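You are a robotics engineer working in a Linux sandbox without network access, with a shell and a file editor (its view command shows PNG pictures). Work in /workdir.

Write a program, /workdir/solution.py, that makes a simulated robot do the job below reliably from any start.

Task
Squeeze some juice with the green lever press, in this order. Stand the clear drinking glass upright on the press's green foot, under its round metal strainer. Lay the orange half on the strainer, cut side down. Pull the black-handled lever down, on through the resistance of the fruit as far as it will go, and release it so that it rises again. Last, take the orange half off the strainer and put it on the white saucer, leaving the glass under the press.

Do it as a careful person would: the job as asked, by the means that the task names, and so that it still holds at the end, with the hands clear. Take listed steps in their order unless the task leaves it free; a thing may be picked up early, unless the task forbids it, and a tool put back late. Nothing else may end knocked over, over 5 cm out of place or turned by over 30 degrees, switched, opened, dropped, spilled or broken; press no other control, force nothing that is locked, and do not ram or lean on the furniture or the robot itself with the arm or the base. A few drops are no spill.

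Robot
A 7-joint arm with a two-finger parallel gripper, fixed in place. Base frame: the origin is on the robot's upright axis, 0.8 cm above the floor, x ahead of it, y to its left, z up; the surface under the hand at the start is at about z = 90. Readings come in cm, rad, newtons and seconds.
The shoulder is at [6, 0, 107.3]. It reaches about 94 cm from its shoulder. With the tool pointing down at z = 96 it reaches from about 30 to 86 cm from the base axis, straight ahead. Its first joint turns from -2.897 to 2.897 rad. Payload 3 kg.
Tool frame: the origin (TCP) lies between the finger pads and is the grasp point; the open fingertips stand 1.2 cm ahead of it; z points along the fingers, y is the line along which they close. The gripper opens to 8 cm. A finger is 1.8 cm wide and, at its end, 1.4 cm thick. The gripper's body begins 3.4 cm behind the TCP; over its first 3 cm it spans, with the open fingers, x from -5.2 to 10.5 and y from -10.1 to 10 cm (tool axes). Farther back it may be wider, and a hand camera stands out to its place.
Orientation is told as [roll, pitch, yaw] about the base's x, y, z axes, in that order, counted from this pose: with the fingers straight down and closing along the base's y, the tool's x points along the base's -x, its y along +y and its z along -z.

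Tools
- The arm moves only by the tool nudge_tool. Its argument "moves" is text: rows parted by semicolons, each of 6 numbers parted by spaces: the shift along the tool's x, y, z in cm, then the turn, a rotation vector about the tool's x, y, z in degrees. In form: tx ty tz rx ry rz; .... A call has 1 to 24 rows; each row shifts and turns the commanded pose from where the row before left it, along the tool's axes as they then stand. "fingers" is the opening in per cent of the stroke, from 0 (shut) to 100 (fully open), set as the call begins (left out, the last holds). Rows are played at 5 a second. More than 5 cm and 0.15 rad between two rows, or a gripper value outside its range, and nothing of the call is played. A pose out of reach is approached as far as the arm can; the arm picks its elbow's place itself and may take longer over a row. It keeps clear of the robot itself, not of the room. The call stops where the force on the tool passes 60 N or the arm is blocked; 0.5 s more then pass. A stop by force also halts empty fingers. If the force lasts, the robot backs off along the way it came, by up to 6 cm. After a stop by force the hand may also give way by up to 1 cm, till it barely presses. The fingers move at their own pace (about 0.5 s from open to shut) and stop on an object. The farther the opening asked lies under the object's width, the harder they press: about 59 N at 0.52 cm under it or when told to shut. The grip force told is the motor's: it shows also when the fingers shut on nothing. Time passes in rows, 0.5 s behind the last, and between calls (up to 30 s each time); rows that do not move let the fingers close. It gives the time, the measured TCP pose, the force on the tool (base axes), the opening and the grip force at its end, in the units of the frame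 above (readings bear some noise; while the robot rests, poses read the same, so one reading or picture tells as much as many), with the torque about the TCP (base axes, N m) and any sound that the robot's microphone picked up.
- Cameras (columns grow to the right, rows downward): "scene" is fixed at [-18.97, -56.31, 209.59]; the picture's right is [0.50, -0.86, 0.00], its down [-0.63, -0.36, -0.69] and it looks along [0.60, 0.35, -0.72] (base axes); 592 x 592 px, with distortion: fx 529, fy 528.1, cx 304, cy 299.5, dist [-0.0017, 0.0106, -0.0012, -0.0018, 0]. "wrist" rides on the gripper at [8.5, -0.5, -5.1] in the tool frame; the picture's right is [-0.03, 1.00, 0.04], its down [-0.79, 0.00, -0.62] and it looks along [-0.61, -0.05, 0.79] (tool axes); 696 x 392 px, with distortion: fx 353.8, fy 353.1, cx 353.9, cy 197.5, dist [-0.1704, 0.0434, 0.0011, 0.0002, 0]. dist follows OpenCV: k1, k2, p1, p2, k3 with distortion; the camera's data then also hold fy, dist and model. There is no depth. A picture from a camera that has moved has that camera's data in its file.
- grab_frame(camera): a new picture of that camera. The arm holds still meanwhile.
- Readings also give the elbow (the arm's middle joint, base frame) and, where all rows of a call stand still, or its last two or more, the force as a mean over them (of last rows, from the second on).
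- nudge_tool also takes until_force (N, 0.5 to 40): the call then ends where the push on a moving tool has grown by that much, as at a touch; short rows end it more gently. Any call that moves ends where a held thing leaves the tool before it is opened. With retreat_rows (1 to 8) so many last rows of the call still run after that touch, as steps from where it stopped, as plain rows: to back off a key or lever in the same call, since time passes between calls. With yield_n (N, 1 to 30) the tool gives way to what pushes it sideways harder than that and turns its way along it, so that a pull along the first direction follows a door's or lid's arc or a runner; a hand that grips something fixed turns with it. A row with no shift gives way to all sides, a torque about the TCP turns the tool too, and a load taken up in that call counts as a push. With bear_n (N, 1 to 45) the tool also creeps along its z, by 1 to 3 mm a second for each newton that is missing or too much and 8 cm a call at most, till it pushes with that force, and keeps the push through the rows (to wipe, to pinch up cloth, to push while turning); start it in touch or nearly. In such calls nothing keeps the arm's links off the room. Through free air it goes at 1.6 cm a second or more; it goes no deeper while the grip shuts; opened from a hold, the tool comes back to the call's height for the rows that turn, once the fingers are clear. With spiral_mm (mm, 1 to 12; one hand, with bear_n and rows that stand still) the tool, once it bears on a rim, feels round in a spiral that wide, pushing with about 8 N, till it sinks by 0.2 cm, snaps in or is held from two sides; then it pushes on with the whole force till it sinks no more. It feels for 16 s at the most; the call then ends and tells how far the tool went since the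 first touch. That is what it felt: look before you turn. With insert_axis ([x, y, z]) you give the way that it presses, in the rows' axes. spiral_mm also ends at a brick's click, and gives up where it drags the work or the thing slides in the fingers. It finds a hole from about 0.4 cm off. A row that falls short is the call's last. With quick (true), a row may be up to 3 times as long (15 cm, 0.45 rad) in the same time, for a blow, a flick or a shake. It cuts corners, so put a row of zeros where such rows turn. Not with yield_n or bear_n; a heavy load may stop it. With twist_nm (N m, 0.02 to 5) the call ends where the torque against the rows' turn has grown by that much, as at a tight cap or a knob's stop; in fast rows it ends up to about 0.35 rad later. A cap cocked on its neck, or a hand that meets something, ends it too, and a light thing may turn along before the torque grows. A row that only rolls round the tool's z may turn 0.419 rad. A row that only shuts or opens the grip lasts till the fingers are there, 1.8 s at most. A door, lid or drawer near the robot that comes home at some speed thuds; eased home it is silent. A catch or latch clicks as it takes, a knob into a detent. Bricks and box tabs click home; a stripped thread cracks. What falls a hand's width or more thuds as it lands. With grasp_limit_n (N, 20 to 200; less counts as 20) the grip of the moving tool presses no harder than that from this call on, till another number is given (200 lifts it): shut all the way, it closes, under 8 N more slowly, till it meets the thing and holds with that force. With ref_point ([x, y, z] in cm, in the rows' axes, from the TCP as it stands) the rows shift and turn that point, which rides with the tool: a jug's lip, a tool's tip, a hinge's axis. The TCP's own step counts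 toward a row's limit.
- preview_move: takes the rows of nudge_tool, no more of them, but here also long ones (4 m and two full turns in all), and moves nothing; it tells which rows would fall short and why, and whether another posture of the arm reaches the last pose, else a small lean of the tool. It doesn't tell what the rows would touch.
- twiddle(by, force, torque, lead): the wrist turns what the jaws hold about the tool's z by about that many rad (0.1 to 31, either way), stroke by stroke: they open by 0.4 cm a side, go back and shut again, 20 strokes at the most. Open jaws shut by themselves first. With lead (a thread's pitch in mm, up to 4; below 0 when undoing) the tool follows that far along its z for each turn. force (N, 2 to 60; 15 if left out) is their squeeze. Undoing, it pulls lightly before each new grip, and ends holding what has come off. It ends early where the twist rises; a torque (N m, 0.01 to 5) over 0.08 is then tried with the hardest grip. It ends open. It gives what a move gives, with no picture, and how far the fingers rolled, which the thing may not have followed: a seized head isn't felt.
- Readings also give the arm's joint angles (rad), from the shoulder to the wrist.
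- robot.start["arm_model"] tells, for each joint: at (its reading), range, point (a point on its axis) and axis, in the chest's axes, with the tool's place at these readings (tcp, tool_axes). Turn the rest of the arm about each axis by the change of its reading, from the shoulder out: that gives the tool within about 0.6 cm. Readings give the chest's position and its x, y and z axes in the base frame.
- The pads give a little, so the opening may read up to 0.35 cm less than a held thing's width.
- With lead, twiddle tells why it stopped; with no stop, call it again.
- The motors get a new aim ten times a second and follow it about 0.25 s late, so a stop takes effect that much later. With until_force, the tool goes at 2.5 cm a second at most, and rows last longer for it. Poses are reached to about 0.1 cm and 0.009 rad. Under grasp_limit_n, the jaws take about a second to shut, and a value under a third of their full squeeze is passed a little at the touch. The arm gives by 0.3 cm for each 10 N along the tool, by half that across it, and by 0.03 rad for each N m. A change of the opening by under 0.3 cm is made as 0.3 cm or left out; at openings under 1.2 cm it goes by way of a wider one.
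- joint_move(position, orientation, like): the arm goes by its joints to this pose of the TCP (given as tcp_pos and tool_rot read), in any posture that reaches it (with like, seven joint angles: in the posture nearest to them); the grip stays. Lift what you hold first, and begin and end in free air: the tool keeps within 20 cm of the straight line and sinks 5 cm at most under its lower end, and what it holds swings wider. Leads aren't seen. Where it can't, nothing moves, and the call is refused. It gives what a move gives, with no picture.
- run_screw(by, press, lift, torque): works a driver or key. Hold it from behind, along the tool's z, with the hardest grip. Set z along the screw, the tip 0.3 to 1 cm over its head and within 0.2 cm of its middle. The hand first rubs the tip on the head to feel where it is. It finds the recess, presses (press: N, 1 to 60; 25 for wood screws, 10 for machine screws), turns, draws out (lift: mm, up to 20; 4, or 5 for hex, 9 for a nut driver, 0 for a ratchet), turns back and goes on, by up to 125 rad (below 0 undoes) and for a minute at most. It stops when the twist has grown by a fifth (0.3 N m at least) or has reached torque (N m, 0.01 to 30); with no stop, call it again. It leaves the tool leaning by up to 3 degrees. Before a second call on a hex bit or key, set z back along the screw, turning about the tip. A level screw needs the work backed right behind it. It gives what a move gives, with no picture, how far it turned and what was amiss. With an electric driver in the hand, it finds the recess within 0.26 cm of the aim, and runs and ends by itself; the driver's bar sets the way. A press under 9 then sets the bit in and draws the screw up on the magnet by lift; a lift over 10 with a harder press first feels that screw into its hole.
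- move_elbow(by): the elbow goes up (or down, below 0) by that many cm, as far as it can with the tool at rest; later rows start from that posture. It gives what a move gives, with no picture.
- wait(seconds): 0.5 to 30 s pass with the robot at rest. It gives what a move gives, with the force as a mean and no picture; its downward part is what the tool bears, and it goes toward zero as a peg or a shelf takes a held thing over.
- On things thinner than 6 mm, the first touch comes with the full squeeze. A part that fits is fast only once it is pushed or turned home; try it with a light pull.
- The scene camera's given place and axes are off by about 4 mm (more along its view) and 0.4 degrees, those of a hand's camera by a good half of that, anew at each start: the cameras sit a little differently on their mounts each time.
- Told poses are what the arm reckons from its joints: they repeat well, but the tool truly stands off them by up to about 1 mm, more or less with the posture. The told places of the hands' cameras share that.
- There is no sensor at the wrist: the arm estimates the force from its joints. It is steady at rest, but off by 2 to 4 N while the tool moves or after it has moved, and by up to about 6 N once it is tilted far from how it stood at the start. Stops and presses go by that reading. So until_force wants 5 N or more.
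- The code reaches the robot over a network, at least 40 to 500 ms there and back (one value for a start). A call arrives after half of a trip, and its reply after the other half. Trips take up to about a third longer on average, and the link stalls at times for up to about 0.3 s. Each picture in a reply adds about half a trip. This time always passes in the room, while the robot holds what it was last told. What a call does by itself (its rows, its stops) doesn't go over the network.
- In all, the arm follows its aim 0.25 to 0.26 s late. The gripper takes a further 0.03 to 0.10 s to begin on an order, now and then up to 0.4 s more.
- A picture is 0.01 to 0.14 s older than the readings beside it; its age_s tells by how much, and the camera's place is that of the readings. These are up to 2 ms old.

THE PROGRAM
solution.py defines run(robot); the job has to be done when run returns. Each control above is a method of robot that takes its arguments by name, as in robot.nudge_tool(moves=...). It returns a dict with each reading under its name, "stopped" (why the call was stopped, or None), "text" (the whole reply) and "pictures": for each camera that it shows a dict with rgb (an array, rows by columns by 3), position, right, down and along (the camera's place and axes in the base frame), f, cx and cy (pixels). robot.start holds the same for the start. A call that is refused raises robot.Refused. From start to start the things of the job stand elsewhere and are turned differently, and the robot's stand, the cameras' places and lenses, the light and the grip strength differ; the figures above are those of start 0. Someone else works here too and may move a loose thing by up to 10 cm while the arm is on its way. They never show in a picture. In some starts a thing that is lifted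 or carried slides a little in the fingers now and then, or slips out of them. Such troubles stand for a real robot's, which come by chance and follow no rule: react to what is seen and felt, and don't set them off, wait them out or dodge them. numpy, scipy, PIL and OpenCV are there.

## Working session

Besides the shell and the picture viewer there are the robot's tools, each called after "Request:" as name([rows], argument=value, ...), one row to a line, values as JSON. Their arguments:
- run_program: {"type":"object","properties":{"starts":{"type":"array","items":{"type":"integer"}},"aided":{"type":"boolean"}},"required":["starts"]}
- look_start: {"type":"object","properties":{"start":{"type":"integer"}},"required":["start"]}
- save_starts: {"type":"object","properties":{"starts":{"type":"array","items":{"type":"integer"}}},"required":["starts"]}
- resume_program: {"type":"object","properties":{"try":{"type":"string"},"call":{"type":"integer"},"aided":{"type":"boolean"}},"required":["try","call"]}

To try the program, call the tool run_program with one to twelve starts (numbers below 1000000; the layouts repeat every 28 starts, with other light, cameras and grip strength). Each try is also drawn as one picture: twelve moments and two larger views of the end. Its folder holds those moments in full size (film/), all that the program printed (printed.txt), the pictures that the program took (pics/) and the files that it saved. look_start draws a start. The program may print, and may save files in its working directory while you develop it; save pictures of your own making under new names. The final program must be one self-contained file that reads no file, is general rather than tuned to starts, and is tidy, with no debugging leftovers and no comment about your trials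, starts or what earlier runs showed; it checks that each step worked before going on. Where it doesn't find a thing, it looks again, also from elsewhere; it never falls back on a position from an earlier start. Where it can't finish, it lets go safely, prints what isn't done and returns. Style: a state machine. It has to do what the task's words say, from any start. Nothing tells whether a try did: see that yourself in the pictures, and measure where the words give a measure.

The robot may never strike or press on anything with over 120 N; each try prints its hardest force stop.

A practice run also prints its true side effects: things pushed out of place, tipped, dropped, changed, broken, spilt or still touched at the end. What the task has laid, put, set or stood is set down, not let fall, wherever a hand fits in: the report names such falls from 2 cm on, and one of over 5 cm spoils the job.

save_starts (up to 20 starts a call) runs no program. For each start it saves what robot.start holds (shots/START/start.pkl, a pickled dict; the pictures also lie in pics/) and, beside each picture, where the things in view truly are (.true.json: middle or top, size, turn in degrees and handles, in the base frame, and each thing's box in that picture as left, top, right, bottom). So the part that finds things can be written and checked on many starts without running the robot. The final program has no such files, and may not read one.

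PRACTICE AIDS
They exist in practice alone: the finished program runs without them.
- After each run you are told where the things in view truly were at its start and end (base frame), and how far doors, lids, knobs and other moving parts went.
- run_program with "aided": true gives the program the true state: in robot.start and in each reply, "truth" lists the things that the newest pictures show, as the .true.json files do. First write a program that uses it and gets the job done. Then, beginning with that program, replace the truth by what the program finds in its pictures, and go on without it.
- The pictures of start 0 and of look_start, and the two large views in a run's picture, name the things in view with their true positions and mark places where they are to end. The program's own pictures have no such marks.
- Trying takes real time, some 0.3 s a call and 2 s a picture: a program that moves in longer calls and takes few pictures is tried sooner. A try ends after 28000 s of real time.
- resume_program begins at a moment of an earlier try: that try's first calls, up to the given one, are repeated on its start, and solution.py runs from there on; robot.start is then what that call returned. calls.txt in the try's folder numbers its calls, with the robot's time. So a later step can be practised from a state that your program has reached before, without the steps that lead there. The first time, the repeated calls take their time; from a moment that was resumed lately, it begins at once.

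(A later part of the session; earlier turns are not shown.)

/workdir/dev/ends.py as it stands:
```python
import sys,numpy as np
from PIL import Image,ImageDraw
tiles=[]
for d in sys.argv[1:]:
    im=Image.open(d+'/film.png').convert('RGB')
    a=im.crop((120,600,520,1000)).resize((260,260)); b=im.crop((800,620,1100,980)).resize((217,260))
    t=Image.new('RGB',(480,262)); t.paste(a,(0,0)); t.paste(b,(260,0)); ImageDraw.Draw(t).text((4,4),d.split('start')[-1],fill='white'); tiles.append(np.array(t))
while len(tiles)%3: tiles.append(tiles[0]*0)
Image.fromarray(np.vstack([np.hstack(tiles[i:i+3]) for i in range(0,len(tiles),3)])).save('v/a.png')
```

```bash
cd /workdir && cmp solution.py final_v1.py && echo same && wc -l solution.py && python3 -m py_compile solution.py && ls -d runs/043* && python3 dev/ends.py runs/043_start* && for d in runs/043_start*; do echo "== $d"; cat $d/printed.txt | tail -5; done
```

```text
same
1475 solution.py
runs/043_start152
runs/043_start153
runs/043_start154
runs/043_start155
== runs/043_start152
Done: the juice is in the glass under the press, and the orange half is on the saucer.
== runs/043_start153
Done: the juice is in the glass under the press, and the orange half is on the saucer.
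== runs/043_start154
Done: the juice is in the glass under the press, and the orange half is on the saucer.
== runs/043_start155
Done: the juice is in the glass under the press, and the orange half is on the saucer.
```

View /workdir/v/a.png

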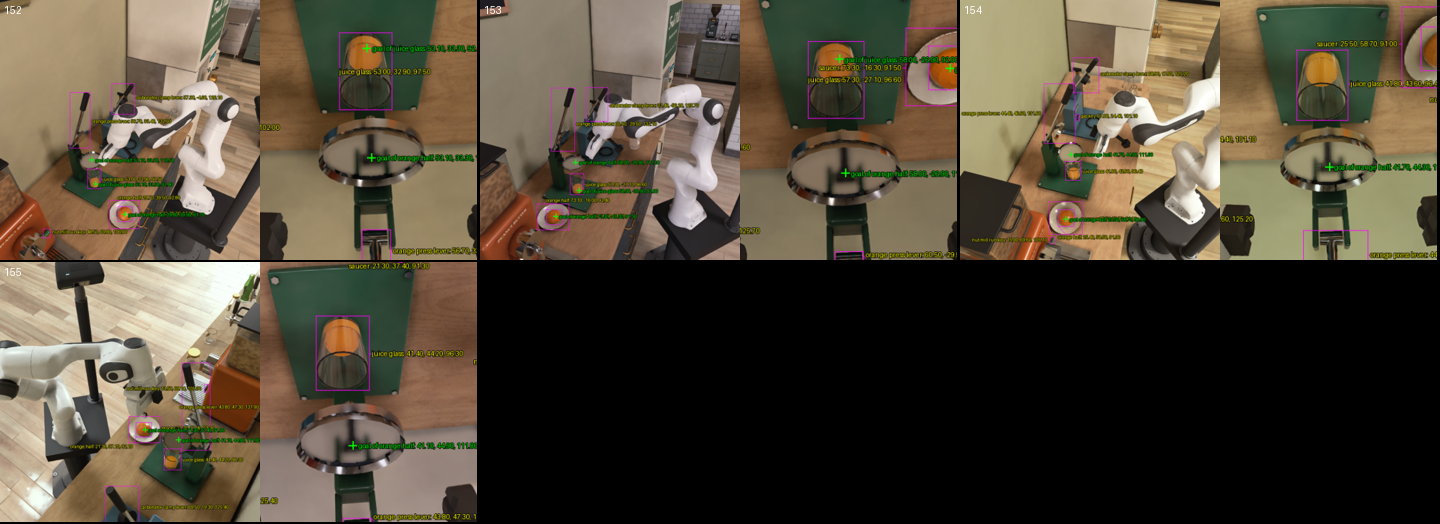

